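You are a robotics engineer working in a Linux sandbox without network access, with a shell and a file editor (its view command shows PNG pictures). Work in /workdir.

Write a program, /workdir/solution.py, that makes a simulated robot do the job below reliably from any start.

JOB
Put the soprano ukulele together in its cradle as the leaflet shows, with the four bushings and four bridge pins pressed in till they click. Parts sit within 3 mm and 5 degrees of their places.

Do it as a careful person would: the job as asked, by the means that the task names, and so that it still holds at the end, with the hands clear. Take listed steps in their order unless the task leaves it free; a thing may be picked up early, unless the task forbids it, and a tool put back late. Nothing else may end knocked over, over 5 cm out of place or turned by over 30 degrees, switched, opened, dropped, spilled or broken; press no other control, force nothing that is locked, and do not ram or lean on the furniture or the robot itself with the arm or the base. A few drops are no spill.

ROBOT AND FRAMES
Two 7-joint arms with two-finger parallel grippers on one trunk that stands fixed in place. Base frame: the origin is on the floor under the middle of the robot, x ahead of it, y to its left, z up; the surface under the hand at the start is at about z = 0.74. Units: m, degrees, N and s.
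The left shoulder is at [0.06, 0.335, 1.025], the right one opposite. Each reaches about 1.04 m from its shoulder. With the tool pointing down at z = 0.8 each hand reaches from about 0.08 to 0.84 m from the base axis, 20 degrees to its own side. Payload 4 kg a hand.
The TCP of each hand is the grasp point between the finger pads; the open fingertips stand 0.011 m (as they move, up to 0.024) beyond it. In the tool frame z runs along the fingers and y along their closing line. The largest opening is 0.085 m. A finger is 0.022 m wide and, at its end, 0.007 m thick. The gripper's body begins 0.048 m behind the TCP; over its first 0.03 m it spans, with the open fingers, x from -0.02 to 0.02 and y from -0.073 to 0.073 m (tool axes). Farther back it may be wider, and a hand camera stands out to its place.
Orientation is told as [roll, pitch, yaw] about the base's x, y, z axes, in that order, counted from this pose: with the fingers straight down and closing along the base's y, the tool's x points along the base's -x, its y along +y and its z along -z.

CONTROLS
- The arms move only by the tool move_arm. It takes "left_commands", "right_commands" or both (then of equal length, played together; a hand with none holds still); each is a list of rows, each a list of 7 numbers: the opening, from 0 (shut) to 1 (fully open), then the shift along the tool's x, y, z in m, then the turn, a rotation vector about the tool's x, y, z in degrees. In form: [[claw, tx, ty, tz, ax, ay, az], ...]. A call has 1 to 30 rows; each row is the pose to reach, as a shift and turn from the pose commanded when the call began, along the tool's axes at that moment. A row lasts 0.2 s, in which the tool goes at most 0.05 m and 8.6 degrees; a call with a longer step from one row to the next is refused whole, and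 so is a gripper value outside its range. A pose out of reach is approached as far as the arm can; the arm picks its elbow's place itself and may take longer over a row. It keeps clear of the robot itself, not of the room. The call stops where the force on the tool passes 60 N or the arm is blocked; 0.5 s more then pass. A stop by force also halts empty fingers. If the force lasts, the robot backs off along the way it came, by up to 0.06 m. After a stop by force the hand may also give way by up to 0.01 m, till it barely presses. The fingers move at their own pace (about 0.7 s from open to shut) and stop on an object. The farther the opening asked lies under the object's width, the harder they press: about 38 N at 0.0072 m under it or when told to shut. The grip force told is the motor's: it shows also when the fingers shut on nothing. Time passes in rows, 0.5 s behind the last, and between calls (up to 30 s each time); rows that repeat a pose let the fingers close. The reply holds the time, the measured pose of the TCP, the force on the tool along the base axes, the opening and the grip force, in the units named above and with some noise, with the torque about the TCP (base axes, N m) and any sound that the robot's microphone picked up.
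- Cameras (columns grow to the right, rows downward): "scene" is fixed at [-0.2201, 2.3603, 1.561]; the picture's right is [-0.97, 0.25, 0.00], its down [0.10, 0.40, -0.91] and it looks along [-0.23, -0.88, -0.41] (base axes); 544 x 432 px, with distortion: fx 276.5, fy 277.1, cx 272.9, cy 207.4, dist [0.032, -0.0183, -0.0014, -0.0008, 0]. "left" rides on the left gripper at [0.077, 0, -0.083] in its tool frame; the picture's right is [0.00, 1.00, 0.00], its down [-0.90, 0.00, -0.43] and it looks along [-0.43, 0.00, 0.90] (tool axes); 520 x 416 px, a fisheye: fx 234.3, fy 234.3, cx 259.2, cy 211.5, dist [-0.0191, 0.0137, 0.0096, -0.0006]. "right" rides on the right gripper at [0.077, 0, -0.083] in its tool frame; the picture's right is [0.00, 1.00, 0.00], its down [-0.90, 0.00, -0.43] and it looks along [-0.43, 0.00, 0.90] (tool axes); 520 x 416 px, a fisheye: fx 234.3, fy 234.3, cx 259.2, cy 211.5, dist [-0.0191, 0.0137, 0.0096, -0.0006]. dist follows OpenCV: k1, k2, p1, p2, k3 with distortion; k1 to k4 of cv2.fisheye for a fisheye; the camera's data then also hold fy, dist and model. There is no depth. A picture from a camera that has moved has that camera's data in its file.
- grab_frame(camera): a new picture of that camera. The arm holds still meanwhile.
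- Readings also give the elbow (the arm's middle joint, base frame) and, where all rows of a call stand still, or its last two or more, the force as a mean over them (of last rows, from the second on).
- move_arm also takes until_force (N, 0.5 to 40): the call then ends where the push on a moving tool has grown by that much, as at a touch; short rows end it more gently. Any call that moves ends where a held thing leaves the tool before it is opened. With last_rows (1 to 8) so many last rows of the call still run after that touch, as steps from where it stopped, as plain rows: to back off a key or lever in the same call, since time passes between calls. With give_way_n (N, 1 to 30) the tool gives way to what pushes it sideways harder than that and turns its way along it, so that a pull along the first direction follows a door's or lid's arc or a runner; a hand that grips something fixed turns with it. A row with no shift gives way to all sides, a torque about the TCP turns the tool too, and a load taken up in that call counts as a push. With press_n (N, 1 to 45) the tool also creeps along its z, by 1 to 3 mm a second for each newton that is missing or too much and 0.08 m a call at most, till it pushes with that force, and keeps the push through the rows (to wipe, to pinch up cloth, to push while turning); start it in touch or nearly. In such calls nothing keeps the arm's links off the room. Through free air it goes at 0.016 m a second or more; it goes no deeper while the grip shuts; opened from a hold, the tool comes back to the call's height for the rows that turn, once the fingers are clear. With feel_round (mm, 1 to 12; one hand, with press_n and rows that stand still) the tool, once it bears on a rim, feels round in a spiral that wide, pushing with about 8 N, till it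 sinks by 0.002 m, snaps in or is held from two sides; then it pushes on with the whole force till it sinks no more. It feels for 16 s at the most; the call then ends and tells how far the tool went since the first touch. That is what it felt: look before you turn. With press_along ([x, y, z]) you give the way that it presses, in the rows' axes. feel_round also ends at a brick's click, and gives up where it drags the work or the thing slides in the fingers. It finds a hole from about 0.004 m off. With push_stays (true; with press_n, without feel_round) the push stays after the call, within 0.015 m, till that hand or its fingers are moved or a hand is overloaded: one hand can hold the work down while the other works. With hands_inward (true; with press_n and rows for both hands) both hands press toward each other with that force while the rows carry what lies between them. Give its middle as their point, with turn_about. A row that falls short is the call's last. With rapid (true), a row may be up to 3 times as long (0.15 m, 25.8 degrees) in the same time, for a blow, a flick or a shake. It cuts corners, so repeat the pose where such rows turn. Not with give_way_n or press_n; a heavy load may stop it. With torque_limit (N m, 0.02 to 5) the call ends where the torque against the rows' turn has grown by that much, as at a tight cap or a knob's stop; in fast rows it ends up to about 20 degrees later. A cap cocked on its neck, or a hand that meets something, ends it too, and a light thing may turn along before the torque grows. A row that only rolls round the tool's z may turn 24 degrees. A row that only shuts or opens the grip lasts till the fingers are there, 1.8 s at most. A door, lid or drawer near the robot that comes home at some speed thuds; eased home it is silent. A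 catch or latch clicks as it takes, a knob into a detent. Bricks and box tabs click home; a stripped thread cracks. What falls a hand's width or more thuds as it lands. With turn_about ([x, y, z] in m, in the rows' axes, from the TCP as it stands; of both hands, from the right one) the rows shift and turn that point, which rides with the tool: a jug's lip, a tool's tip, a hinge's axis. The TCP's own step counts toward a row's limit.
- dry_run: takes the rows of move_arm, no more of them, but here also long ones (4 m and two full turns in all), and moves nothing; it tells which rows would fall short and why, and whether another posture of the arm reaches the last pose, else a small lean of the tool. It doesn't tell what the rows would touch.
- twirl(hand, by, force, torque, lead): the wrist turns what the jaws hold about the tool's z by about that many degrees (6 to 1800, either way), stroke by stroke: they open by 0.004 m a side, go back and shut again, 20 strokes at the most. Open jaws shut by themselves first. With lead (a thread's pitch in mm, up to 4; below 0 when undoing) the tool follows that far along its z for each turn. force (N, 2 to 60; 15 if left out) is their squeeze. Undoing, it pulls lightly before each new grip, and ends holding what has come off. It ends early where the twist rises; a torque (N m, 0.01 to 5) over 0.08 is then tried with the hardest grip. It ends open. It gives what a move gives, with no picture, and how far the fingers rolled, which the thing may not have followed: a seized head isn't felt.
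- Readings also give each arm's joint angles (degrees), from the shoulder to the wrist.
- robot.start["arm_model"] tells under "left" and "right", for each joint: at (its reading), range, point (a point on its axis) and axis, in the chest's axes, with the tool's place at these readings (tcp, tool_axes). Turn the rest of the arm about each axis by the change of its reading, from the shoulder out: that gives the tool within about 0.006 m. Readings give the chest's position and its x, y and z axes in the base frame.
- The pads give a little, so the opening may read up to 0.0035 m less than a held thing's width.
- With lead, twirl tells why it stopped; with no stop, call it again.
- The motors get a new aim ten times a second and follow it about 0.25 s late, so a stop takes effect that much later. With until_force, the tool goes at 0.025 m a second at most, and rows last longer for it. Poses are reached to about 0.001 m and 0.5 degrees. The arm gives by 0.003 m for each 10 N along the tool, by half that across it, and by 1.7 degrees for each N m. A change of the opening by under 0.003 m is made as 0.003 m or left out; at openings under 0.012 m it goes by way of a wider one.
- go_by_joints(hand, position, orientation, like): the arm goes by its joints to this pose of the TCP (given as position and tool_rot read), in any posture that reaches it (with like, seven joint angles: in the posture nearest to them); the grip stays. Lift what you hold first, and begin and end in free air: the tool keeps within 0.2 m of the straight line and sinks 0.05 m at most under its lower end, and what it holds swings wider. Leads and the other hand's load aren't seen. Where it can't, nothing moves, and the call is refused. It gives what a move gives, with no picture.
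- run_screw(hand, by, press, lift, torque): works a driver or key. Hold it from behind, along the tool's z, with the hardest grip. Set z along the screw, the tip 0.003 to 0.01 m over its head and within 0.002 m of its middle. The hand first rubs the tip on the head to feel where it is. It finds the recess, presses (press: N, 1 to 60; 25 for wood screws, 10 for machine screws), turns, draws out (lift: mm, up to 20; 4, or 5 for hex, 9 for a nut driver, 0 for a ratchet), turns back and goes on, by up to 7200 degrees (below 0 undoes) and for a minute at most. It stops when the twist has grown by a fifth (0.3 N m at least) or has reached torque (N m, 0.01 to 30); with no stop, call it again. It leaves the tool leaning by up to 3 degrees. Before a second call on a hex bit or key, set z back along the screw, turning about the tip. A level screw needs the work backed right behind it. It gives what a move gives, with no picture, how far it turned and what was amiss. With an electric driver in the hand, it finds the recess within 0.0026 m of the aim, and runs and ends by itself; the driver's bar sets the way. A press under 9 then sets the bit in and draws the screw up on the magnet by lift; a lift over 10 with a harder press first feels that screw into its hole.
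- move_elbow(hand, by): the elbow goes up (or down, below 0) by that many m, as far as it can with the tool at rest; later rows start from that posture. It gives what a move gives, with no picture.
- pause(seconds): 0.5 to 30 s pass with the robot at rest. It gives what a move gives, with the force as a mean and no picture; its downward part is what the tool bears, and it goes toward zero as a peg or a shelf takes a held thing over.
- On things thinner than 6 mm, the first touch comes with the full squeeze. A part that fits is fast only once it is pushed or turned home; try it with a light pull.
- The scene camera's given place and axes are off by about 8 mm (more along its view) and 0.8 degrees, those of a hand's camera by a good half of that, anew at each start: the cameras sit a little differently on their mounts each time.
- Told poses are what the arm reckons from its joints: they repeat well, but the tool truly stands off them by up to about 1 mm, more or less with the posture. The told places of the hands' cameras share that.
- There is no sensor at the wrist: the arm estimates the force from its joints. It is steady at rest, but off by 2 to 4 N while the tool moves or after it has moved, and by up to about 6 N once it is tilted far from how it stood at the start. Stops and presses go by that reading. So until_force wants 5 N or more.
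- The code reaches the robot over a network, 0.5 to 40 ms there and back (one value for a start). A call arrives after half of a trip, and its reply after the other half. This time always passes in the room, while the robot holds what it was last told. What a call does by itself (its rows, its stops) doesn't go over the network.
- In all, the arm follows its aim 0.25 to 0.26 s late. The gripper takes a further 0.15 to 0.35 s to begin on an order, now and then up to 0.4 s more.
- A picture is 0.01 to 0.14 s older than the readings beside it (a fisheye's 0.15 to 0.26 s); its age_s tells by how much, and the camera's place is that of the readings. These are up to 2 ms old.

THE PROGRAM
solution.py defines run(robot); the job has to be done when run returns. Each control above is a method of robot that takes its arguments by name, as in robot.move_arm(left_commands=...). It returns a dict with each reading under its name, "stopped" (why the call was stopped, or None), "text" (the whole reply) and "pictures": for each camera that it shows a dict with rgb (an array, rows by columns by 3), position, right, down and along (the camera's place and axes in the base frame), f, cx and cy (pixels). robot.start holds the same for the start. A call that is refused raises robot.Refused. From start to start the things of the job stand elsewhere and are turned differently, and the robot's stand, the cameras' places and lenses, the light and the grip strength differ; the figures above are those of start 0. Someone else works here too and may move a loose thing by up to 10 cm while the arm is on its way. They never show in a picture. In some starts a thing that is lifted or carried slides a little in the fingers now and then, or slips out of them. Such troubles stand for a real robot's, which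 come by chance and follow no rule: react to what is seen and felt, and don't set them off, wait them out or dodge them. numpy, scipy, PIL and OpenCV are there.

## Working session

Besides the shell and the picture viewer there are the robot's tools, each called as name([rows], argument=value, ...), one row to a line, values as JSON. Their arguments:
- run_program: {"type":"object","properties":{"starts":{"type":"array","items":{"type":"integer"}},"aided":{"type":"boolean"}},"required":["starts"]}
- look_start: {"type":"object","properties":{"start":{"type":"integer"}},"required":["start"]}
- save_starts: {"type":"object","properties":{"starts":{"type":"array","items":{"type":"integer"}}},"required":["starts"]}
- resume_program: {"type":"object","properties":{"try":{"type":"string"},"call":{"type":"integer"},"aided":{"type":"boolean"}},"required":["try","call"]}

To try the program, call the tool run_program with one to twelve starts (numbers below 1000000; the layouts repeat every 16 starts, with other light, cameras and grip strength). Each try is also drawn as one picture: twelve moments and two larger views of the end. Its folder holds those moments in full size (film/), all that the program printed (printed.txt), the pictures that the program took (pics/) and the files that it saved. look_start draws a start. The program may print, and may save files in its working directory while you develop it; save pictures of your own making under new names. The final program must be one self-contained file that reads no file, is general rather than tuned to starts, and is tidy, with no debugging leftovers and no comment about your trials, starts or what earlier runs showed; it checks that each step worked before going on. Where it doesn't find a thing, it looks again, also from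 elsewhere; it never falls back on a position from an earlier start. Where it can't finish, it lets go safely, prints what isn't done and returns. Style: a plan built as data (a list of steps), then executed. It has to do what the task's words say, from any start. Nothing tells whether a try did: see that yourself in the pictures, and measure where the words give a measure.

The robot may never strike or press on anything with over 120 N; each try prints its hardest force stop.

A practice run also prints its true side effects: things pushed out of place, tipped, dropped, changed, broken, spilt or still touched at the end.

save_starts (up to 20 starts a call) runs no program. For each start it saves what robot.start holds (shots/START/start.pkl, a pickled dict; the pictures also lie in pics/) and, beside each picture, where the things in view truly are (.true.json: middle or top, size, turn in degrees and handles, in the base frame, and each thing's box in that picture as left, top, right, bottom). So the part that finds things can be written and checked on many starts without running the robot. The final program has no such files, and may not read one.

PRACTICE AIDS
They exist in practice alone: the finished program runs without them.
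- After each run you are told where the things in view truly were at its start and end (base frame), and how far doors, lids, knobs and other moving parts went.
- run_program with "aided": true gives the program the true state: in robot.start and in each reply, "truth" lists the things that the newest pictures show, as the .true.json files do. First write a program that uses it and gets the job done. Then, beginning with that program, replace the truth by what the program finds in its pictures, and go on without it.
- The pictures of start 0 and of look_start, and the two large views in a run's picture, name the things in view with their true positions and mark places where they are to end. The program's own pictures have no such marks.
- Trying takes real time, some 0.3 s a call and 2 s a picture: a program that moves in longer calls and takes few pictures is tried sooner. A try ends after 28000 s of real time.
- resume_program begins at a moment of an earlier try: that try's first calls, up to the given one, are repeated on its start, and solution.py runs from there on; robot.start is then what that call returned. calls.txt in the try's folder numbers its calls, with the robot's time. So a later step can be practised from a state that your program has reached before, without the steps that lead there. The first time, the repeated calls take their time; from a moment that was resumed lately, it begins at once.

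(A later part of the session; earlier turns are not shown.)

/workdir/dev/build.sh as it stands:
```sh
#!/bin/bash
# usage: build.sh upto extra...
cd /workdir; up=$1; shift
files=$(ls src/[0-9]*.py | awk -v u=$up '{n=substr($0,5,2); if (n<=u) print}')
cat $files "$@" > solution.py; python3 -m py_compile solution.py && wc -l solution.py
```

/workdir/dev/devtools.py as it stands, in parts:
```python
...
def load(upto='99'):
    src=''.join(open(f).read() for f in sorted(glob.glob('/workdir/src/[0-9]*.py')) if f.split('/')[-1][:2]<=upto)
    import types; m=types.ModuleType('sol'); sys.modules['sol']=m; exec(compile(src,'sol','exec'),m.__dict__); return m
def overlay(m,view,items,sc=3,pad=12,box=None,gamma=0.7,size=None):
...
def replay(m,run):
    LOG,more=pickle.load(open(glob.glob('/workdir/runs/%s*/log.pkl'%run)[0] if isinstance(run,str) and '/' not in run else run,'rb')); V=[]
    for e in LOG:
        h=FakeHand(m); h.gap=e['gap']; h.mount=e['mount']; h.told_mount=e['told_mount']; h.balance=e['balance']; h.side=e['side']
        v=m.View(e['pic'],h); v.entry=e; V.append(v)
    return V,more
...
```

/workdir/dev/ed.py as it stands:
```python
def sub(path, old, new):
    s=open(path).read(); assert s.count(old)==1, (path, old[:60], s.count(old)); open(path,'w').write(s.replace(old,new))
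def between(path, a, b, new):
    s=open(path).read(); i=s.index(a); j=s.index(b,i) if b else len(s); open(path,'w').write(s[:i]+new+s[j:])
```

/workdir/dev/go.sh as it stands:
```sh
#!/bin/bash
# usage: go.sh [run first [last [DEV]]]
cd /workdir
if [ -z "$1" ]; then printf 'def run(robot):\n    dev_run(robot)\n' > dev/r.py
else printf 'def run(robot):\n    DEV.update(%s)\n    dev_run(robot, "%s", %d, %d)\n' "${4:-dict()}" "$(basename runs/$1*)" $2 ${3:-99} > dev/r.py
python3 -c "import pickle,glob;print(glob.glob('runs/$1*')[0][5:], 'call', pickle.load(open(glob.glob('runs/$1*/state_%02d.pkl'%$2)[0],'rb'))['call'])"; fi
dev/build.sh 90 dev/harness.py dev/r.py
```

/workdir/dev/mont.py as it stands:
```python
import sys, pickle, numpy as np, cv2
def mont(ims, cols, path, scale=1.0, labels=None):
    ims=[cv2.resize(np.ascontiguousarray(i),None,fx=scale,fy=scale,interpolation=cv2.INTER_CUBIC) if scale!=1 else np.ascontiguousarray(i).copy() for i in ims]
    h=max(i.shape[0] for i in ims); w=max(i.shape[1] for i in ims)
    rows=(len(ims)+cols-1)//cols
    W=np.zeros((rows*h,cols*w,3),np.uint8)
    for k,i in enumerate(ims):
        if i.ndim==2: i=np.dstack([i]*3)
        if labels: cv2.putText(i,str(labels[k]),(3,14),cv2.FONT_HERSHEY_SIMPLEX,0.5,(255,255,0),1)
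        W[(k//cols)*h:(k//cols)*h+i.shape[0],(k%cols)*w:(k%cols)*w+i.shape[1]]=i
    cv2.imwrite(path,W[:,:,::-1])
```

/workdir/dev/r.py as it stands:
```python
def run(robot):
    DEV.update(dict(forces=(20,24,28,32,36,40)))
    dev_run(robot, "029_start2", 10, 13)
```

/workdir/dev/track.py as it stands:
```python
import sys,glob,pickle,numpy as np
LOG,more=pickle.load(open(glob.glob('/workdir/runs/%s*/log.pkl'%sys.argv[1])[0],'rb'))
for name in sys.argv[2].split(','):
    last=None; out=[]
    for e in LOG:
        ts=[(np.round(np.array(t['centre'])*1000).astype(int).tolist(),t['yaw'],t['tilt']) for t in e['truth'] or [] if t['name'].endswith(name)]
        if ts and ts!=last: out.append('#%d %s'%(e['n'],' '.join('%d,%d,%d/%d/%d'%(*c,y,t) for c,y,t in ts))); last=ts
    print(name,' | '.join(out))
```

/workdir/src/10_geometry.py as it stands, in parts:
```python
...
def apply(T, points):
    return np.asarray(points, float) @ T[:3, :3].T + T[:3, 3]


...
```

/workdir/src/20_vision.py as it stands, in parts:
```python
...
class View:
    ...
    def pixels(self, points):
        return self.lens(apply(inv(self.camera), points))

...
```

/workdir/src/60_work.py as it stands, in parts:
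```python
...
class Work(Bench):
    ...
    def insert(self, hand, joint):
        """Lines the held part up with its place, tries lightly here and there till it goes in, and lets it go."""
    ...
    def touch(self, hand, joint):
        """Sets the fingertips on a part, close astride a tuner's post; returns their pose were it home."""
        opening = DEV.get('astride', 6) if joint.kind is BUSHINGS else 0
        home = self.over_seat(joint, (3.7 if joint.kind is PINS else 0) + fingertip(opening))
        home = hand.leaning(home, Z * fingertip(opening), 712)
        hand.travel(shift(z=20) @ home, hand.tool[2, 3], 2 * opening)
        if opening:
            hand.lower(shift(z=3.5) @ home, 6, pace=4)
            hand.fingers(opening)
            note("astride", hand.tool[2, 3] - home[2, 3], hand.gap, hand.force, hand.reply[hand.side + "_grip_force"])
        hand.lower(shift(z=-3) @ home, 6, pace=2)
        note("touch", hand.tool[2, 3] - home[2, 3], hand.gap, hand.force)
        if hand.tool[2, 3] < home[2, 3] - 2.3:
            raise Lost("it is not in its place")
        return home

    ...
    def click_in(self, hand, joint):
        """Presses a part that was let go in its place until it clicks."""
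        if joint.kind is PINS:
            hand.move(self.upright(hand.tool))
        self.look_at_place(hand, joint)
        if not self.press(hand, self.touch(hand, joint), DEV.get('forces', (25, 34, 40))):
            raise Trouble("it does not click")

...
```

```bash
cd /workdir && grep -v -E "examine|  > heard|hold|base" runs/031_start2/notes.txt | cut -c1-130
```

```text
 193  309.3 ==== step 10 fit bushing 1 real 0
 203  320.9 grip 12.40 0.56
 212  332.8 lowered 0 0 2.14 [ 0.2 -0.3  0. ] [-0.23  0.35 -2.14 -0.13 -0.05 -0.  ]
 223  344.7 astride 3.53 5.60 [ 0.3 -0.1  1.7] 0.70
 224  346.3 touch 1.63 5.60 [-0.8 -1.2  0.2]
 225  350.0 pushed 20 1.53 5.60 [-0.6 -1.   4.1] 0.50 False
 227  355.3 pushed 24 0.23 5.60 [-0.7  1.5  1.7] 1.30 True
 230  358.7 ==== step 11 fit bushing 2 real 30
 240  370.3 grip 12.40 0.38
 249  382.6 lowered 0 0 2.12 [-2.1  0.5  0.6] [ 0.3   0.23 -2.12  0.08 -0.06  0.03]
 260  395.2 astride 3.72 6.40 [0.1 0.9 0.4] 0.10
 261  396.7 touch 1.82 6.00 [ 0.6 -1.4  2.5]
 262  400.3 pushed 20 1.72 6.00 [-0.6 -0.1  3.6] 0.20 False
 264  405.6 pushed 24 0.42 6.40 [-0.3 -1.3  3.2] 0.40 True
 267  409.1 ==== step 12 fit bushing 3 real 60
 277  420.0 grip 12.40 -0.91
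 286  431.7 lowered 0 0 1.47 [-0.6 -1.9  0.9] [-0.32  0.27 -1.47  0.09  0.03 -0.07]
 297  443.8 astride 3.65 6.00 [-0.4  0.4  0.4] 0.00
 298  445.4 touch 1.15 6.00 [1.6 0.9 1.5]
 299  449.3 pushed 20 1.15 6.00 [-1.   0.   3.3] 0.30 False
 301  454.7 pushed 24 -0.55 6.00 [0.3 0.5 4.1] 0.10 True
 304  458.1 ==== step 13 fit bushing 4 real 89
 314  469.3 grip 12.40 0.07
 323  481.7 lowered 0 0 1.67 [ 0.6 -1.2  1.3] [-0.04  0.3  -1.67  0.02 -0.08 -0.13]
 334  494.2 astride 3.22 5.60 [ 0.3 -3.   1.2] 2.30
 335  495.8 touch 1.42 5.60 [-0.1  0.1  2.7]
 336  499.3 pushed 20 1.42 5.60 [-2.7 -0.6  2.7] 2.30 False
 338  504.4 pushed 24 1.22 5.60 [-1.9  0.1  3.7] 2.40 False
 340  510.0 pushed 28 0.12 5.60 [-2.1 -1.2  5.9] 2.50 True
```

```bash
cd /workdir && cat > /tmp/e5.py <<'EOF'
import sys; sys.path.insert(0,'dev')
from ed import *
W='src/60_work.py'
sub(W,"DEV.get('astride', 6)","6")
sub(W,"DEV.get('forces', (25, 34, 40))","(26, 33, 40)")
EOF
python3 /tmp/e5.py; dev/go.sh
```

```text
1709 solution.py
```

run_program(starts=[4,5,6,7,8,9,10,11], aided=true)

```text
start 4: the program ran to its end; ended at 842 s after 568 calls; force stops 0; side effects: kit pin is still touched; picture: runs/032_start4/film.png
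truly, at the start (base frame, m): ukulele neck middle [0.728, -0.176, 0.779], turned -90.0 degrees; fretboard middle [0.735, 0.12, 0.765], turned -90.0 degrees; bone nut middle [0.725, -0.365, 0.766], turned -90.0 degrees; bridge middle [0.72, 0.3, 0.765], turned -90.0 degrees; bone saddle middle [0.56, 0.26, 0.766], turned -90.0 degrees; bridge pin middle [0.475, 0.353, 0.743], turned 153.0 degrees; bridge pin middle [0.467, 0.324, 0.743], turned -135.0 degrees; bridge pin middle [0.524, 0.397, 0.743], turned -168.0 degrees; tuner bushing middle [0.53, -0.33, 0.764], turned -90.0 degrees; tuner bushing middle [0.56, -0.375, 0.764], turned -90.0 degrees; tuner bushing middle [0.59, -0.33, 0.764], turned -90.0 degrees; tuner bushing middle [0.62, -0.375, 0.764], turned -90.0 degrees; soprano ukulele body middle [0.583, 0.105, 0.784], turned -90.0 degrees; ukulele workboard middle [0.635, -0.03, 0.767], turned -90.0 degrees
truly, at the end (base frame, m): ukulele neck middle [0.584, -0.139, 0.794], turned -90.0 degrees; fretboard middle [0.584, -0.077, 0.81], turned -90.0 degrees; bone nut middle [0.585, -0.186, 0.81], turned -90.0 degrees; bridge middle [0.451, 0.208, 0.751], turned 124.0 degrees; bridge pin middle [0.447, 0.2, 0.767], turned -151.0 degrees; tuner bushing middle [0.6, -0.219, 0.808], turned -90.0 degrees; tuner bushing middle [0.568, -0.219, 0.808], turned -90.0 degrees; tuner bushing middle [0.6, -0.254, 0.808], turned -65.0 degrees; tuner bushing middle [0.568, -0.254, 0.808], turned -90.0 degrees; soprano ukulele body middle [0.583, 0.106, 0.784], turned -90.0 degrees; ukulele workboard middle [0.635, -0.03, 0.767], turned -90.0 degrees; teal t-shirt middle [0.608, -0.681, 0.772], its own corners (two of the hem, then the upper outer ends) [[0.529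, -0.685, 0.741], [0.601, -0.677, 0.741], [0.657, -0.779, 0.741], [0.553, -0.604, 0.741]], the middle of its top edge [0.692, -0.703, 0.745], 20% lying open
The pin: something is in the way of the fingers.
The pin: it is not where it was seen.
The pin: something is in the way of the fingers.
The pin: the bridge is not where it was.
The pin: the bridge is not where it was.
The pin: it is not where it was seen.
The pin: the bridge is not where it was.
step 18 (f"the {self.side} hand did not get where it was sent")
<run_path>.Trouble: the left hand did not get where it was sent

start 5: the program ran to its end; ended at 113 s after 72 calls; force stops 0; side effects: none; picture: runs/032_start5/film.png
truly, at the start (base frame, m): ukulele neck middle [0.801, -0.105, 0.77], turned 90.0 degrees; fretboard middle [0.785, 0.221, 0.765], turned -90.0 degrees; bone nut middle [0.775, -0.265, 0.766], turned -90.0 degrees; bridge middle [0.77, 0.4, 0.765], turned -90.0 degrees; bone saddle middle [0.61, 0.36, 0.766], turned -90.0 degrees; bridge pin middle [0.502, 0.391, 0.743], turned 90.0 degrees; bridge pin middle [0.498, 0.451, 0.743], turned -144.0 degrees; bridge pin middle [0.528, 0.435, 0.743], turned 158.0 degrees; tuner bushing middle [0.58, -0.23, 0.764], turned -90.0 degrees; tuner bushing middle [0.61, -0.275, 0.764], turned -90.0 degrees; soprano ukulele body middle [0.633, 0.205, 0.784], turned -90.0 degrees; ukulele workboard middle [0.685, 0.07, 0.767], turned -90.0 degrees
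truly, at the end (base frame, m): ukulele neck middle [0.801, -0.105, 0.77], turned 90.0 degrees; fretboard middle [0.785, 0.221, 0.765], turned -90.0 degrees; bone nut middle [0.775, -0.265, 0.766], turned -90.0 degrees; bridge middle [0.77, 0.4, 0.765], turned -90.0 degrees; bone saddle middle [0.61, 0.36, 0.766], turned -90.0 degrees; bridge pin middle [0.502, 0.391, 0.743], turned 90.0 degrees; bridge pin middle [0.498, 0.451, 0.743], turned -144.0 degrees; bridge pin middle [0.528, 0.435, 0.743], turned 158.0 degrees; bridge pin middle [0.715, 0.346, 0.756], turned 99.0 degrees; tuner bushing middle [0.58, -0.23, 0.764], turned -90.0 degrees; tuner bushing middle [0.61, -0.275, 0.764], turned -90.0 degrees; tuner bushing middle [0.64, -0.23, 0.764], turned -90.0 degrees; tuner bushing middle [0.67, -0.275, 0.764], turned -90.0 degrees; yellow plug middle [0.395, 0.713, 0.747], turned 119.0 degrees; yellow plug middle [0.435, 0.713, 0.747], turned 168.0 degrees; red plug middle [0.365, 0.713, 0.747], turned 171.0 degrees
The neck: there is no room for the fingers beside the neck.
The neck: there is no room for the fingers beside the neck.
The neck: there is no room for the fingers beside the neck.
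The neck: there is no room for the fingers beside the neck.
The neck: there is no room for the fingers beside the neck.
The neck: there is no room for the fingers beside the neck.
The neck: there is no room for the fingers beside the neck.
The neck: there is no room for the fingers beside the neck.
step 7 .py", line 1560, in assemble
    raise Trouble("it went wrong every time")
<run_path>.Trouble: it went wrong every time

start 6: the program ran to its end; ended at 988 s after 708 calls; force stops 0; side effects: none; picture: runs/032_start6/film.png
truly, at the start (base frame, m): ukulele neck middle [0.728, -0.225, 0.779], turned -90.0 degrees; fretboard middle [0.735, 0.071, 0.765], turned -90.0 degrees; bone nut middle [0.725, -0.415, 0.766], turned -90.0 degrees; bridge middle [0.72, 0.25, 0.765], turned -90.0 degrees; bone saddle middle [0.56, 0.21, 0.766], turned -90.0 degrees; bridge pin middle [0.463, 0.205, 0.743], turned 139.0 degrees; bridge pin middle [0.444, 0.234, 0.743], turned -148.0 degrees; tuner bushing middle [0.53, -0.38, 0.764], turned -90.0 degrees; tuner bushing middle [0.56, -0.425, 0.764], turned -90.0 degrees; tuner bushing middle [0.59, -0.38, 0.764], turned -90.0 degrees; tuner bushing middle [0.62, -0.425, 0.764], turned -90.0 degrees; soprano ukulele body middle [0.583, 0.055, 0.784], turned -90.0 degrees; ukulele workboard middle [0.635, -0.08, 0.767], turned -90.0 degrees
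truly, at the end (base frame, m): ukulele neck middle [0.585, -0.192, 0.794], turned -90.0 degrees; fretboard middle [0.584, -0.13, 0.81], turned -90.0 degrees; bone nut middle [0.586, -0.239, 0.81], turned -90.0 degrees; bridge middle [0.582, 0.116, 0.812], turned -90.0 degrees; tuner bushing middle [0.601, -0.271, 0.808], turned -89.0 degrees; tuner bushing middle [0.569, -0.272, 0.808], turned -89.0 degrees; tuner bushing middle [0.601, -0.306, 0.808], turned -90.0 degrees; tuner bushing middle [0.569, -0.307, 0.808], turned -91.0 degrees; ukulele workboard middle [0.635, -0.08, 0.767], turned -90.0 degrees; soprano ukulele body middle [0.583, 0.053, 0.784], turned -90.0 degrees; ukulele leaflet middle [0.903, -0.082, 0.873], turned -91.0 degrees; teal t-shirt middle [0.608, -0.73, 0.772], its own corners (two of the hem, then the upper outer ends) [[0.529, -0.735, 0.741], [0.601, -0.726, 0.741], [0.658, -0.829, 0.741], [0.554, -0.654, 0.741]], the middle of its top edge [0.692, -0.753, 0.745], 20% lying open; packing board middle [0.525, -0.08, 0.441], turned -90.0 degrees
The pin: it does not go in.
The pin: the fingers closed on nothing.
step 22 ", line 1487, in inspect
    raise Lost("it does not show in its place")
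<run_path>.Lost: it does not show in its place

start 7: the program ran to its end; ended at 637 s after 443 calls; force stops 0; side effects: none; picture: runs/032_start7/film.png
truly, at the start (base frame, m): ukulele neck middle [0.695, -0.096, 0.77], turned -173.0 degrees; fretboard middle [0.785, 0.17, 0.765], turned -90.0 degrees; bone nut middle [0.775, -0.315, 0.766], turned -90.0 degrees; bridge middle [0.77, 0.35, 0.765], turned -90.0 degrees; bone saddle middle [0.61, 0.31, 0.766], turned -90.0 degrees; bridge pin middle [0.492, 0.274, 0.743], turned 135.0 degrees; tuner bushing middle [0.58, -0.28, 0.764], turned -90.0 degrees; tuner bushing middle [0.61, -0.325, 0.764], turned -90.0 degrees; tuner bushing middle [0.64, -0.28, 0.764], turned -90.0 degrees; tuner bushing middle [0.67, -0.325, 0.764], turned -90.0 degrees; soprano ukulele body middle [0.633, 0.155, 0.784], turned -90.0 degrees; ukulele workboard middle [0.685, 0.02, 0.767], turned -90.0 degrees
truly, at the end (base frame, m): ukulele neck middle [0.633, -0.096, 0.794], turned -90.0 degrees; fretboard middle [0.633, -0.034, 0.81], turned -90.0 degrees; bone nut middle [0.633, -0.143, 0.81], turned -90.0 degrees; bridge middle [0.77, 0.35, 0.765], turned -90.0 degrees; tuner bushing middle [0.648, -0.175, 0.808], turned -90.0 degrees; tuner bushing middle [0.605, -0.214, 0.808], turned 136.0 degrees; tuner bushing middle [0.616, -0.175, 0.808], turned -90.0 degrees; tuner bushing middle [0.648, -0.21, 0.808], turned -90.0 degrees; ukulele workboard middle [0.685, 0.02, 0.767], turned -90.0 degrees; blue plug middle [0.505, 0.663, 0.747], turned 170.0 degrees; green plug middle [0.535, 0.663, 0.747], turned 130.0 degrees; soprano ukulele body middle [0.633, 0.149, 0.784], turned -90.0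 degrees; green plug middle [0.575, 0.663, 0.747], turned 166.0 degrees; ukulele leaflet middle [0.97, 0.02, 0.873], turned -90.0 degrees; yellow lead middle [0.415, 0.768, 0.743]; red lead middle [0.345, 0.767, 0.743]
The bushing: it slipped out of the fingers.
The bushing: it does not click.
The bushing: the fingers closed on nothing.
The bushing: the fingers closed on nothing.
The bushing: the fingers closed on nothing.
The bushing: the fingers closed on nothing.
The bushing: the fingers closed on nothing.
The bushing: the fingers closed on nothing.
The bushing: the fingers closed on nothing.
step 13 .py", line 1560, in assemble
    raise Trouble("it went wrong every time")
<run_path>.Trouble: it went wrong every time

start 8: the program ran to its end; ended at 970 s after 645 calls; force stops 0; side effects: none; picture: runs/032_start8/film.png
truly, at the start (base frame, m): ukulele neck middle [0.778, -0.125, 0.779], turned -90.0 degrees; fretboard middle [0.785, 0.171, 0.765], turned -90.0 degrees; bone nut middle [0.775, -0.315, 0.766], turned -90.0 degrees; bridge middle [0.77, 0.35, 0.765], turned -90.0 degrees; bone saddle middle [0.61, 0.31, 0.766], turned -90.0 degrees; bridge pin middle [0.544, 0.433, 0.743], turned 89.0 degrees; bridge pin middle [0.529, 0.412, 0.743], turned 2.0 degrees; tuner bushing middle [0.58, -0.28, 0.764], turned -90.0 degrees; tuner bushing middle [0.61, -0.325, 0.764], turned -90.0 degrees; tuner bushing middle [0.64, -0.28, 0.764], turned -90.0 degrees; tuner bushing middle [0.67, -0.325, 0.764], turned -90.0 degrees; soprano ukulele body middle [0.633, 0.155, 0.784], turned -90.0 degrees; ukulele workboard middle [0.685, 0.02, 0.767], turned -90.0 degrees
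truly, at the end (base frame, m): ukulele neck middle [0.634, -0.089, 0.794], turned -90.0 degrees; fretboard middle [0.634, -0.027, 0.81], turned -90.0 degrees; bone nut middle [0.635, -0.136, 0.81], turned -89.0 degrees; bridge middle [0.467, 0.263, 0.752], turned 119.0 degrees; bone saddle middle [0.474, 0.259, 0.741], turned 133.0 degrees; bridge pin middle [0.477, 0.256, 0.749], turned -128.0 degrees; bridge pin middle [0.486, 0.269, 0.755], turned -81.0 degrees; bridge pin middle [0.49, 0.253, 0.744], turned 32.0 degrees; bridge pin middle [0.502, 0.317, 0.743], turned -110.0 degrees; tuner bushing middle [0.651, -0.168, 0.808], turned -90.0 degrees; tuner bushing middle [0.619, -0.169, 0.808], turned -89.0 degrees; tuner bushing middle [0.651, -0.203, 0.808], turned -90.0 degrees; tuner bushing middle [0.619, -0.204, 0.808], turned -90.0 degrees; soprano ukulele body middle [0.633, 0.156, 0.784], turned -90.0 degrees; ukulele workboard middle [0.685, 0.02, 0.767], turned -90.0 degrees; teal t-shirt middle [0.658, -0.63, 0.772], its own corners (two of the hem, then the upper outer ends) [[0.579, -0.635, 0.741], [0.651, -0.626, 0.741], [0.708, -0.729, 0.741], [0.603, -0.554, 0.741]], the middle of its top edge [0.742, -0.653, 0.745], 20% lying open
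The pin: it is not where it was seen.
The pin: it is not where it was seen.
The pin: the bridge is not where it was.
The pin: it is not where it was seen.
The pin: the bridge is not where it was.
The pin: it is not where it was seen.
The pin: something is in the way of the fingers.
The pin: the bridge is not where it was.
The pin: the bridge is not where it was.
The pin: it is not where it was seen.
step 17 .py", line 1560, in assemble
    raise Trouble("it went wrong every time")
<run_path>.Trouble: it went wrong every time

start 9: the program ran to its end; ended at 777 s after 542 calls; force stops 0; side effects: none; picture: runs/032_start9/film.png
truly, at the start (base frame, m): ukulele neck middle [0.728, -0.175, 0.779], turned -90.0 degrees; fretboard middle [0.735, 0.121, 0.765], turned -90.0 degrees; bone nut middle [0.725, -0.365, 0.766], turned -90.0 degrees; bridge middle [0.72, 0.3, 0.765], turned -90.0 degrees; bone saddle middle [0.56, 0.26, 0.766], turned -90.0 degrees; bridge pin middle [0.534, 0.368, 0.743], turned -48.0 degrees; bridge pin middle [0.468, 0.33, 0.743], turned 67.0 degrees; bridge pin middle [0.471, 0.384, 0.743], turned -129.0 degrees; tuner bushing middle [0.53, -0.33, 0.764], turned -90.0 degrees; tuner bushing middle [0.56, -0.375, 0.764], turned -90.0 degrees; tuner bushing middle [0.59, -0.33, 0.764], turned -90.0 degrees; tuner bushing middle [0.62, -0.375, 0.764], turned -90.0 degrees; soprano ukulele body middle [0.583, 0.105, 0.784], turned -90.0 degrees; ukulele workboard middle [0.635, -0.03, 0.767], turned -90.0 degrees
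truly, at the end (base frame, m): ukulele neck middle [0.585, -0.15, 0.794], turned -90.0 degrees; fretboard middle [0.585, -0.088, 0.81], turned -90.0 degrees; bone nut middle [0.585, -0.197, 0.81], turned -90.0 degrees; bridge middle [0.403, 0.219, 0.746], turned 131.0 degrees; bone saddle middle [0.415, 0.204, 0.741], turned -52.0 degrees; bridge pin middle [0.578, 0.431, 0.743], turned -54.0 degrees; bridge pin middle [0.445, 0.265, 0.743], turned 34.0 degrees; bridge pin middle [0.436, 0.207, 0.745], turned -167.0 degrees; bridge pin middle [0.444, 0.208, 0.744], turned -153.0 degrees; tuner bushing middle [0.601, -0.229, 0.808], turned -91.0 degrees; tuner bushing middle [0.569, -0.229, 0.808], turned -89.0 degrees; tuner bushing middle [0.601, -0.264, 0.808], turned -123.0 degrees; tuner bushing middle [0.569, -0.264, 0.808], turned -64.0 degrees; white plug middle [0.595, 0.621, 0.745], turned 165.0 degrees; white plug middle [0.555, 0.621, 0.745], turned 121.0 degrees; green plug middle [0.525, 0.613, 0.747], turned 166.0 degrees
The pin: the bridge is not where it was.
The pin: it is not where it was seen.
The pin: the bridge is not where it was.
The pin: the fingers closed on nothing.
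The pin: the bridge is not where it was.
The pin: the bridge is not where it was.
The pin: the bridge is not where it was.
The pin: the fingers closed on nothing.
step 16 .py", line 1560, in assemble
    raise Trouble("it went wrong every time")
<run_path>.Trouble: it went wrong every time

start 10: the program ran to its end; ended at 1189 s after 830 calls; force stops 0; side effects: none; picture: runs/032_start10/film.png
truly, at the start (base frame, m): ukulele neck middle [0.654, -0.119, 0.77], turned 6.0 degrees; fretboard middle [0.735, 0.121, 0.765], turned -90.0 degrees; bone nut middle [0.725, -0.365, 0.766], turned -90.0 degrees; bridge middle [0.72, 0.3, 0.765], turned -90.0 degrees; bone saddle middle [0.56, 0.26, 0.766], turned -90.0 degrees; bridge pin middle [0.455, 0.23, 0.743], turned -95.0 degrees; bridge pin middle [0.572, 0.336, 0.756], turned 164.0 degrees; tuner bushing middle [0.53, -0.33, 0.764], turned -90.0 degrees; tuner bushing middle [0.56, -0.375, 0.764], turned -90.0 degrees; soprano ukulele body middle [0.583, 0.105, 0.784], turned -90.0 degrees; ukulele workboard middle [0.635, -0.03, 0.767], turned -90.0 degrees
truly, at the end (base frame, m): ukulele neck middle [0.584, -0.14, 0.794], turned -90.0 degrees; fretboard middle [0.584, -0.078, 0.81], turned -90.0 degrees; bone nut middle [0.585, -0.187, 0.81], turned -90.0 degrees; bridge middle [0.584, 0.167, 0.812], turned -90.0 degrees; bone saddle middle [0.584, 0.16, 0.816], turned -90.0 degrees; bridge pin middle [0.591, 0.173, 0.812], turned 108.0 degrees; tuner bushing middle [0.601, -0.22, 0.808], turned -90.0 degrees; tuner bushing middle [0.569, -0.22, 0.808], turned -89.0 degrees; tuner bushing middle [0.601, -0.255, 0.808], turned -90.0 degrees; tuner bushing middle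 [0.569, -0.255, 0.808], turned -90.0 degrees; ukulele workboard middle [0.635, -0.03, 0.767], turned -90.0 degrees; soprano ukulele body middle [0.583, 0.105, 0.784], turned -90.0 degrees; ukulele leaflet middle [0.918, -0.011, 0.873], turned -90.0 degrees; teal t-shirt middle [0.608, -0.68, 0.772], its own corners (two of the hem, then the upper outer ends) [[0.529, -0.685, 0.741], [0.601, -0.676, 0.741], [0.658, -0.779, 0.741], [0.554, -0.604, 0.741]], the middle of its top edge [0.692, -0.703, 0.745], 20% lying open
The neck: it does not go in.
The neck: it is not where it was seen.
The fretboard: it is not where it was seen.
The saddle: it does not go in.
The saddle: it does not go in.
step 22 ", line 1487, in inspect
    raise Lost("it does not show in its place")
<run_path>.Lost: it does not show in its place

start 11: the program ran to its end; ended at 1281 s after 865 calls; force stops 0; side effects: none; picture: runs/032_start11/film.png
truly, at the start (base frame, m): ukulele neck middle [0.728, -0.175, 0.779], turned -90.0 degrees; fretboard middle [0.735, 0.121, 0.765], turned -90.0 degrees; bone nut middle [0.725, -0.365, 0.766], turned -90.0 degrees; bridge middle [0.72, 0.3, 0.765], turned -90.0 degrees; bone saddle middle [0.56, 0.26, 0.766], turned -90.0 degrees; tuner bushing middle [0.53, -0.33, 0.764], turned -90.0 degrees; tuner bushing middle [0.56, -0.375, 0.764], turned -90.0 degrees; tuner bushing middle [0.59, -0.33, 0.764], turned -90.0 degrees; tuner bushing middle [0.62, -0.375, 0.764], turned -90.0 degrees; soprano ukulele body middle [0.583, 0.105, 0.784], turned -90.0 degrees; ukulele workboard middle [0.635, -0.03, 0.767], turned -90.0 degrees
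truly, at the end (base frame, m): ukulele neck middle [0.585, -0.139, 0.794], turned -90.0 degrees; fretboard middle [0.584, -0.077, 0.81], turned -90.0 degrees; bone nut middle [0.586, -0.186, 0.81], turned -90.0 degrees; bridge middle [0.433, 0.234, 0.753], turned 122.0 degrees; bone saddle middle [0.422, 0.251, 0.741], turned 77.0 degrees; bridge pin middle [0.439, 0.204, 0.743], turned -122.0 degrees; tuner bushing middle [0.601, -0.219, 0.808], turned -90.0 degrees; tuner bushing middle [0.569, -0.219, 0.808], turned -90.0 degrees; tuner bushing middle [0.601, -0.254, 0.808], turned -90.0 degrees; tuner bushing middle [0.569, -0.254, 0.808], turned -127.0 degrees; soprano ukulele body middle [0.582, 0.106, 0.784], turned -89.0 degrees; ukulele workboard middle [0.635, -0.03, 0.767], turned -90.0 degrees; teal t-shirt middle [0.608, -0.68, 0.772], its own corners (two of the hem, then the upper outer ends) [[0.529, -0.685, 0.741], [0.601, -0.676, 0.741], [0.658, -0.779, 0.741], [0.554, -0.604, 0.741]], the middle of its top edge [0.692, -0.703, 0.745], 20% lying open; green plug middle [0.485, 0.613, 0.747], turned 130.0 degrees; blue plug middle [0.455, 0.613, 0.747], turned 170.0 degrees; green plug middle [0.525, 0.613, 0.747], turned 166.0 degrees
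The fretboard: it does not sit in its place.
The pin: it slipped out of the fingers.
The pin: it is not where it was seen.
The pin: it is not where it was seen.
The pin: the bridge is not where it was.
The pin: the bridge is not where it was.
The pin: it is not where it was seen.
The pin: the bridge is not where it was.
The pin: the bridge is not where it was.
The pin: the bridge is not where it was.
The pin: something is in the way of the fingers.
step 19 .py", line 1560, in assemble
    raise Trouble("it went wrong every time")
<run_path>.Trouble: it went wrong every time
```

```bash
cd /workdir; for s in 4 8 9 11; do echo "== $s"; python3 dev/track.py 032_start$s bridge | cut -c1-420; done
```

```text
== 4
bridge #0 720,300,765/-90/0 | #60 524,167,841/-90/1 | #61 583,168,825/-90/1 | #62 583,169,812/-90/0 | #74 582,169,812/-90/0 | #76 583,169,812/-90/0 | #80 582,169,812/-90/0 | #82 583,169,812/-90/0 | #96 519,211,832/-89/6 | #97 570,244,833/-89/6 | #98 580,173,827/-90/17 | #99 445,214,753/124/90 | #100 515,224,837/-58/18 | #101 566,257,837/-58/18 | #102 579,181,830/-58/12 | #103 449,209,752/124/132
== 8
bridge #0 770,350,765/-90/0 | #61 573,217,841/-90/0 | #62 632,218,826/-90/0 | #63 632,220,812/-89/0 | #69 633,220,812/-90/0 | #81 633,219,812/-90/0 | #87 569,260,834/-90/4 | #88 619,293,835/-90/4 | #89 631,222,828/-91/11 | #90 484,258,752/125/135 | #98 484,260,752/124/135 | #99 481,253,753/121/129 | #103 477,262,752/122/135 | #106 476,263,752/122/135 | #109 473,268,752/125/135 | #114 467,263,752/119/135
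== 9
bridge #0 720,300,765/-90/0 | #60 523,169,838/-90/1 | #61 583,169,823/-90/1 | #62 582,168,812/-89/0 | #68 582,168,812/-90/0 | #77 530,195,831/-39/5 | #78 581,229,833/-39/5 | #79 592,158,823/-38/17 | #80 424,201,752/122/135 | #87 418,216,746/150/176 | #88 412,218,746/140/175 | #94 404,219,746/131/175 | #95 403,219,746/131/175
== 11
bridge #0 720,300,765/-90/0 | #73 522,169,842/-90/0 | #74 582,168,826/-90/0 | #75 583,169,812/-89/0 | #87 583,169,812/-90/0 | #128 521,205,827/-98/0 | #129 572,239,827/-98/0 | #130 581,169,824/-100/17 | #131 453,224,753/129/90 | #132 514,220,832/-96/31 | #133 565,252,832/-96/31 | #134 576,177,825/-95/28 | #135 449,222,750/130/151 | #143 442,223,750/126/151 | #146 438,229,753/130/122 | #147 440,227,753/123/90 | #156 4
```

```bash
cd /workdir && sed -n '/step 16/,$p' runs/032_start9/notes.txt | cut -c1-150 | head -24
```

```text
 338  456.0 ==== step 16 fit pin 1 real 263
 341  461.6 examine pin [ 0.89  0.03  0.03 -0.01  1.03  0.13] [0.85] #70
 345  467.7 floor -1.69 [-0.9 -1.   2. ]
 347  470.2 grip 7.30 -0.81
 352  478.8 hold pin [ 3.38  0.31  0.02  0.   -8.02 -3.2 ] [0.48] #71
 354  480.4 hold pin [ 0.97 -0.18  0.    0.   -2.4  -0.62] [0.61] #72
 357  483.3 hold pin [ 0.75 -0.09  0.   -0.   -1.42 -0.9 ] [0.65] #73
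 357  483.3 base bridge [-0.2  -0.    0.06  0.01  0.01  0.22] [0.73 0.83 0.47] #73
 359  486.1 lowered 0 0 17.32 [-1.2  0.   0.6] [17.24  0.25 -1.69  0.04  0.21  0.34]
 362  488.6 hold pin [  4.74   0.56   0.03  -0.   -11.95  -3.2 ] [0.48] #74
 364  490.1 hold pin [ 0.88 -0.11  0.   -0.   -2.06 -0.76] [0.69] #75
 367  493.1 hold pin [ 0.73 -0.09  0.   -0.   -1.43 -0.93] [0.65] #76
 367  493.1 base bridge [ 0.12 -0.28 -0.    0.    0.   -0.  ] [0.74 0.82 0.41] #76
 369  496.5 lowered 0 0 11.68 [ 0.3 -0.9  0.3] [11.57 -0.31 -1.63  0.02 -0.28  0.  ]
 372  499.2 hold pin [ 0.4   0.11 -0.   -0.   11.06 -1.12] [0.69] #77
 374  500.7 hold pin [ 0.37  0.16 -0.   -0.   12.11 -0.77] [0.71] #78
 377  503.6 hold pin [ 0.81  0.07  0.    0.   10.47 -0.8 ] [0.68] #79
 377  503.6 base bridge [ 0.54 -1.63  0.35  0.    0.01  0.16] [0.18 0.13 0.06] #79
 377  503.6 PRINT The pin: the bridge is not where it was.
 377  503.6 TROUBLE [  8.99 124.56  50.25 110.49 -60.15  79.42]
 388  522.6 examine pin [ 0.43 -0.18  0.78  0.02 -0.05 -0.02] [0.35] #80
 388  522.6 PRINT The pin: it is not where it was seen.
 388  522.6 TROUBLE [-164.63  180.34  -14.37  154.17  -81.61   13.4 ]
 401  550.7 examine pin [-0.46  0.08 -1.24 -0.01  1.21  0.15] [0.85] #83
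```

```bash
cd /workdir && for s in 4 6 8 9 10 11; do echo "== $s"; sed -n '/step 16/,/step 20/p' runs/032_start$s/notes.txt | awk '/bridge is not/{exit} /hold pin/{h=$0; sub(/.*hold pin/,"",h)} /lowered/{print $1, $4,$5,$6,$7,$8,$9,$10, "| hold", h} /touch/{print "   touch",$4} /step/{print $4,$5}' | cut -c1-150; done
```

```text
== 4
step 16
357 0 0 6.83 [-0.5 3.9 2.4] [ | hold  [ 0.45 -0.04  0.   -0.   -3.78  0.58] [0.68] #73
   touch 5.66
step 17
394 0 0 7.01 [-1.6 3.5 4.5] [ | hold  [ 0.64 -0.05 -0.   -0.   -2.58  0.05] [0.69] #79
   touch 5.72
step 18
489 0 0 10.26 [-1.8 3.8 -2. ] | hold  [-0.43  0.01 -0.01 -0.   -3.82 -0.55] [0.63] #95
== 6
step 16
415 0 0 6.71 [1. 2.3 4.6] [ | hold  [ 0.47 -0.12 -0.   -0.   -2.38  0.04] [0.67] #78
   touch 5.86
step 17
453 0 0 16.83 [1.7 3.1 0.9] [16.77 | hold  [ 0.38  0.08  0.    0.   -3.09  0.03] [0.72] #84
463 0 0 16.30 [ 0.7 3. -1.4] | hold  [ 0.37  0.04  0.    0.   -3.27  0.16] [0.61] #87
473 0 1.20 7.03 [0.9 3.4 3.4] [ | hold  [ 0.37 -0.01  0.    0.   -3.27  0.02] [0.67] #90
   touch 5.14
step 18
527 0 0 6.11 [1.8 3.3 3.2] [ | hold  [-0.26  0.01 -0.   -0.   -3.04  0.03] [0.59] #97
   touch 4.66
step 19
580 0 0 17.00 [ 1.4 3.7 -0.8] | hold  [ 0.92 -0.    0.   -0.   -8.61 -0.04] [0.51] #104
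590 0 0 13.48 [ 1.7 3. -0.8] | hold  [ 0.89 -0.    0.    0.   -8.6  -0.06] [0.66] #107
604 0 1.20 17.16 [ 0.9 2.8 -1.5] | hold  [  0.91   0.39   0.    -0.   -10.74  -3.12] [0.55] #112
618 0 -1.20 16.76 [ 1.9 2.8 -0.1] | hold  [  0.89   0.42   0.    -0.   -10.12  -2.6 ] [0.54] #117
666 0 0 7.30 [2. 3.2 3.2] [ | hold  [ 0.89  0.09  0.   -0.   -8.01  0.31] [0.59] #124
   touch 5.55
step 20
== 8
step 16
410 0 0 6.43 [ 1.3 -1.2 -0.7] | hold  [ 0.32 -0.15 -0.    0.   -4.32 -0.16] [0.64] #80
   touch 5.72
step 17
446 0 0 10.47 [ 1.8 -1.6 -2.7] | hold  [ 0.7   0.03 -0.    0.   -2.52 -0.37] [0.74] #86
== 9
step 16
359 0 0 17.32 [-1.2 0. 0.6] [17.24 | hold  [ 0.75 -0.09  0.   -0.   -1.42 -0.9 ] [0.65] #73
369 0 0 11.68 [ 0.3 -0.9 0.3] | hold  [ 0.73 -0.09  0.   -0.   -1.43 -0.93] [0.65] #76
== 10
step 16
624 0 0 6.61 [-0.5 4.2 -1.4] [ | hold  [ 0.23 -0.23 -0.   -0.   -2.82  0.15] [0.66] #102
   touch 5.77
step 17
662 0 0 15.88 [-0.5 3.9 -4.7] [15.83 | hold  [ 0.6  -0.09 -0.    0.   -1.73  0.13] [0.69] #108
672 0 0 6.71 [-0.2 4.4 -0.8] [ | hold  [ 0.64 -0.11 -0.    0.   -1.98 -0.08] [0.58] #111
   touch 5.32
step 18
726 0 0 6.18 [ 1.3 3.4 -2. | hold  [-0.99 -0.11 -0.02  0.   -5.15 -0.38] [0.85] #118
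   touch 5.77
step 19
778 0 0 16.21 [ 0.6 2.3 -5.1] | hold  [ 0.7  -0.1  -0.   -0.   -1.86  0.06] [0.76] #125
788 0 0 6.56 [ 0.1 2.3 -1.6] | hold  [ 0.72 -0.11 -0.    0.   -2.1  -0.01] [0.65] #128
   touch 4.94
step 20
== 11
step 16
419 0 0 6.79 [-2.1 2.2 4.2] [ | hold  [ 0.91  0.2  -0.    0.   -1.2  -0.12] [0.73] #86
   touch 6.01
step 17
518 0 0 15.67 [-2. -0.6 0.5] [15.67 | hold  [-0.17  0.13 -0.01 -0.   -4.18  0.27] [0.86] #100
528 0 0 6.15 [-0.1 1.3 3.6] [ | hold  [-0.15  0.15 -0.01 -0.   -4.24  0.45] [0.73] #103
   touch 5.93
step 18
580 0 0 6.19 [-2.2 2.7 1.6] [ | hold  [-0.5   0.15 -0.01  0.   -4.85  0.73] [0.85] #110
   touch 6.62
step 19
648 0 0 16.80 [-1.7 2. 1.9] [16.79 | hold  [ 0.48  0.24 -0.   -0.   -9.13  0.29] [0.61] #121
658 0 0 16.47 [-0.3 -0.1 2.4] [16.47 | hold  [ 0.47  0.22 -0.   -0.   -8.99  0.33] [0.6] #124
668 0 1.20 10.65 [-3.4 -0.6 -1.2] [10.66 | hold  [ 0.46  0.18 -0.    0.   -9.01  0.17] [0.58] #127
```

```bash
cd /workdir && for s in 032_start4 032_start6 032_start8 032_start9 032_start10 032_start11 029_start3; do echo "== $s"; sed -n '/step 16/,/step 20/p' runs/$s/notes.txt | awk '/bridge is not/{exit} /lowered/{print}' | sed 's/lowered//' | cut -c1-110; done; awk '$1>=653 && $1<=673' runs/032_start10/trace.txt | cut -c1-160
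```

```text
== 032_start4
 357  481.5  0 0 6.83 [-0.5  3.9  2.4] [ 6.81 -0.05 -0.64  0.01  0.22  0.05]
 394  546.8  0 0 7.01 [-1.6  3.5  4.5] [ 6.95 -0.58 -1.08  0.    0.37  0.07]
 489  715.5  0 0 10.26 [-1.8  3.8 -2. ] [10.24  0.06 -0.73 -0.1   0.23  0.31]
== 032_start6
 415  549.7  0 0 6.71 [1.  2.3 4.6] [ 6.67  0.13 -0.73  0.11  0.33  0.  ]
 453  609.3  0 0 16.83 [1.7 3.1 0.9] [16.77  0.78 -1.49 -0.17  0.03 -0.04]
 463  619.4  0 0 16.30 [ 0.7  3.  -1.4] [16.27  0.27 -0.92 -0.25 -0.05  0.08]
 473  630.2  0 1.20 7.03 [0.9 3.4 3.4] [ 7.01 -0.36 -0.52 -0.1   0.06 -0.04]
 527  715.9  0 0 6.11 [1.8 3.3 3.2] [ 6.1  -0.34 -0.37 -0.17  0.07  0.14]
 580  804.9  0 0 17.00 [ 1.4  3.7 -0.8] [17.02 -0.25 -0.1  -0.02  0.22  0.25]
 590  814.7  0 0 13.48 [ 1.7  3.  -0.8] [13.5  -0.72 -0.54  0.09  0.14 -0.25]
 604  828.0  0 1.20 17.16 [ 0.9  2.8 -1.5] [17.12 -2.34 -0.28 -0.51 -0.6   1.67]
 618  840.6  0 -1.20 16.76 [ 1.9  2.8 -0.1] [16.71 -0.81  1.09  0.17 -0.19  0.15]
 666  920.3  0 0 7.30 [2.  3.2 3.2] [ 7.31  0.26 -0.42 -0.    0.37  0.24]
== 032_start8
 410  583.5  0 0 6.43 [ 1.3 -1.2 -0.7] [ 6.43 -0.3  -0.14  0.09 -0.1   0.  ]
 446  639.9  0 0 10.47 [ 1.8 -1.6 -2.7] [10.38 -0.43 -1.6  -0.21 -0.07  0.15]
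== 032_start9
 359  486.1  0 0 17.32 [-1.2  0.   0.6] [17.24  0.25 -1.69  0.04  0.21  0.34]
 369  496.5  0 0 11.68 [ 0.3 -0.9  0.3] [11.57 -0.31 -1.63  0.02 -0.28  0.  ]
== 032_start10
 624  875.6  0 0 6.61 [-0.5  4.2 -1.4] [ 6.6  -0.53 -0.39  0.32  0.18  0.16]
 662  940.9  0 0 15.88 [-0.5  3.9 -4.7] [15.83 -0.26 -1.32 -0.05  0.06 -0.03]
 672  951.8  0 0 6.71 [-0.2  4.4 -0.8] [ 6.65 -0.6  -0.94  0.27  0.03  0.02]
 726 1036.2  0 0 6.18 [ 1.3  3.4 -2. ] [ 6.16 -0.24 -0.69  0.14  0.09  0.01]
 778 1113.3  0 0 16.21 [ 0.6  2.3 -5.1] [16.15  0.77 -1.41  0.06  0.49  0.1 ]
 788 1124.3  0 0 6.56 [ 0.1  2.3 -1.6] [ 6.54 -0.34 -0.58  0.03  0.05 -0.05]
== 032_start11
 419  569.6  0 0 6.79 [-2.1  2.2  4.2] [ 6.72  0.15 -1.03  0.15 -0.05  0.15]
 518  729.5  0 0 15.67 [-2.  -0.6  0.5] [15.67  0.29 -0.37 -0.15 -0.13 -0.04]
 528  740.5  0 0 6.15 [-0.1  1.3  3.6] [ 6.12  0.   -0.71 -0.04 -0.    0.21]
 580  824.4  0 0 6.19 [-2.2  2.7  1.6] [ 6.18 -0.07 -0.44 -0.2   0.04 -0.34]
 648  948.0  0 0 16.80 [-1.7  2.   1.9] [16.79  0.2   0.41  0.17  0.18 -0.17]
 658  958.0  0 0 16.47 [-0.3 -0.1  2.4] [16.47  0.05  0.28  0.25 -0.11 -0.16]
 668  969.0  0 1.20 10.65 [-3.4 -0.6 -1.2] [10.66  0.2   0.   -0.11  0.14  0.  ]
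== 029_start3
 375  545.7  7.37 [2.4 1.2 2.5] [ 7.35  0.32 -0.55 -0.05  0.47 -0.01]
 411  605.9  6.86 [1.1 0.5 3.4] [ 6.83  0.01 -0.74  0.04  0.38  0.06]
 447  666.3  7.38 [2.4 0.4 2.3] [ 7.36  0.23 -0.5  -0.05  0.06  0.17]
 499  750.6  7.54 [2.8 1.6 3.2] [ 7.55  0.   -0.55 -0.18  0.32 -0.12]
 653  929.8 move_ l rows 4 open 0.0  | pos [516.1 230.  892.2] rot [ -0.1   0.1 123.7] gap 6.7 grip 38 F [-1.6 -0.6 -0.1]
 654  933.4 move_ l rows 15 open 0.0  | pos [516.7 230.1 866.8] rot [ -0.8  83.  122.6] gap 6.7 grip 38 F [-1.8  3.3 -6.3]
 656  934.9 move_ l rows 5 open 0.0  | pos [566.5 263.6 867. ] rot [ -1.   83.  122.5] gap 6.7 grip 38 F [-0.6  2.  -6.4]
 658  936.3 move_ l rows 4 open 0.0  | pos [579.2 189.4 862.7] rot [ -2.8  85.1 120.6] gap 6.7 grip 38 F [-0.4  3.8 -5.7]
 659  937.8 move_ l rows 5 open 0.0 {'until_force': 8} | pos [579.  189.1 855.6] rot [ -2.8  85.1 120.6] gap 6.7 grip 39 F [ 0.   3.2 -4.7]
 661  939.3 move_ l rows 4 open 0.0  | pos [578.9 188.9 849.4] rot [  1.8  84.8 124.7] gap 6.7 grip 38 F [-0.6  2.9 -5.1]
 662  940.9 move_ l rows 10 open 0.0 {'until_force': 6} | pos [579.3 189.2 847.1] rot [  1.6  84.8 124.6] gap 6.7 grip 39 F [-0.5  3.9 -4.7]
 663  941.6 move_ l rows 1 open 0.0 {'until_force': 8} | pos [578.8 189.1 850.3] rot [  1.8  84.8 124.7] gap 6.7 grip 38 F [-0.7  3.5 -5.6]
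 664  943.3 move_ l rows 6 open 0.0  | pos [515.8 231.2 863.9] rot [  1.8  84.8 124.7] gap 6.7 grip 38 F [ 0.8  2.6 -5.8]
 666  944.9 move_ l rows 5 open 0.0  | pos [566.3 264.  864. ] rot [  1.1  84.7 124.2] gap 6.7 grip 38 F [-0.3  2.5 -6.2]
 668  946.3 move_ l rows 4 open 0.0  | pos [578.9 188.5 863.1] rot [ -8.4  85.2 114.7] gap 6.7 grip 38 F [-0.4  3.4 -5.6]
 669  947.8 move_ l rows 5 open 0.0 {'until_force': 8} | pos [578.7 188.6 856.7] rot [ -8.3  85.2 114.8] gap 6.7 grip 38 F [-0.8  2.6 -4.6]
 671  949.2 move_ l rows 4 open 0.0  | pos [579.4 189.9 849.2] rot [ -3.3  85.  119.7] gap 6.7 grip 38 F [-0.5  2.5 -4.7]
 672  951.8 move_ l rows 10 open 0.0 {'until_force': 6} | pos [579.2 190.1 837.8] rot [ -1.4  85.  122. ] gap 6.7 grip 38 F [-0.2  4.4 -0.8]
 673  953.1 move_ l rows 2 open 14.0  | pos [578.8 189.5 836.4] rot [ -1.4  85.  122. ] gap 14.1 grip 0 F [ 0.2  2.6 -4.2]
```

```bash
cd /workdir && cat > dev/pinview.py <<'EOF'
import sys; sys.path.insert(0,'dev')
from devtools import *
m=load(); ims=[]; labels=[]
for a in sys.argv[1:]:
    run,ns=a.split(':'); V,more=replay(m,run)
    for n in map(int,ns.split(',')):
        v=V[n]; F={tag:T for tag,name,T,G in v.entry['fits']}
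        c=v.pixels(m.apply(F['hold'],(0,0,-16))).round().astype(int); box=(c[0]-30,c[1]-36,c[0]+30,c[1]+36)
        items=[(m.HELD_PIN,F['hold'])]+([(m.BRIDGE,F['base'])] if 'base' in F else [])
        ims+= [overlay(m,v,[],sc=6.5,box=box),overlay(m,v,items,sc=6.5,box=box)]; labels+=[run[-3:]+' %d'%n,'']
mont(ims,4,'v/a.png',labels=labels)
EOF
python3 dev/pinview.py 032_start9:73 032_start6:84 032_start10:102 032_start11:121
```

```text
(no output)
```

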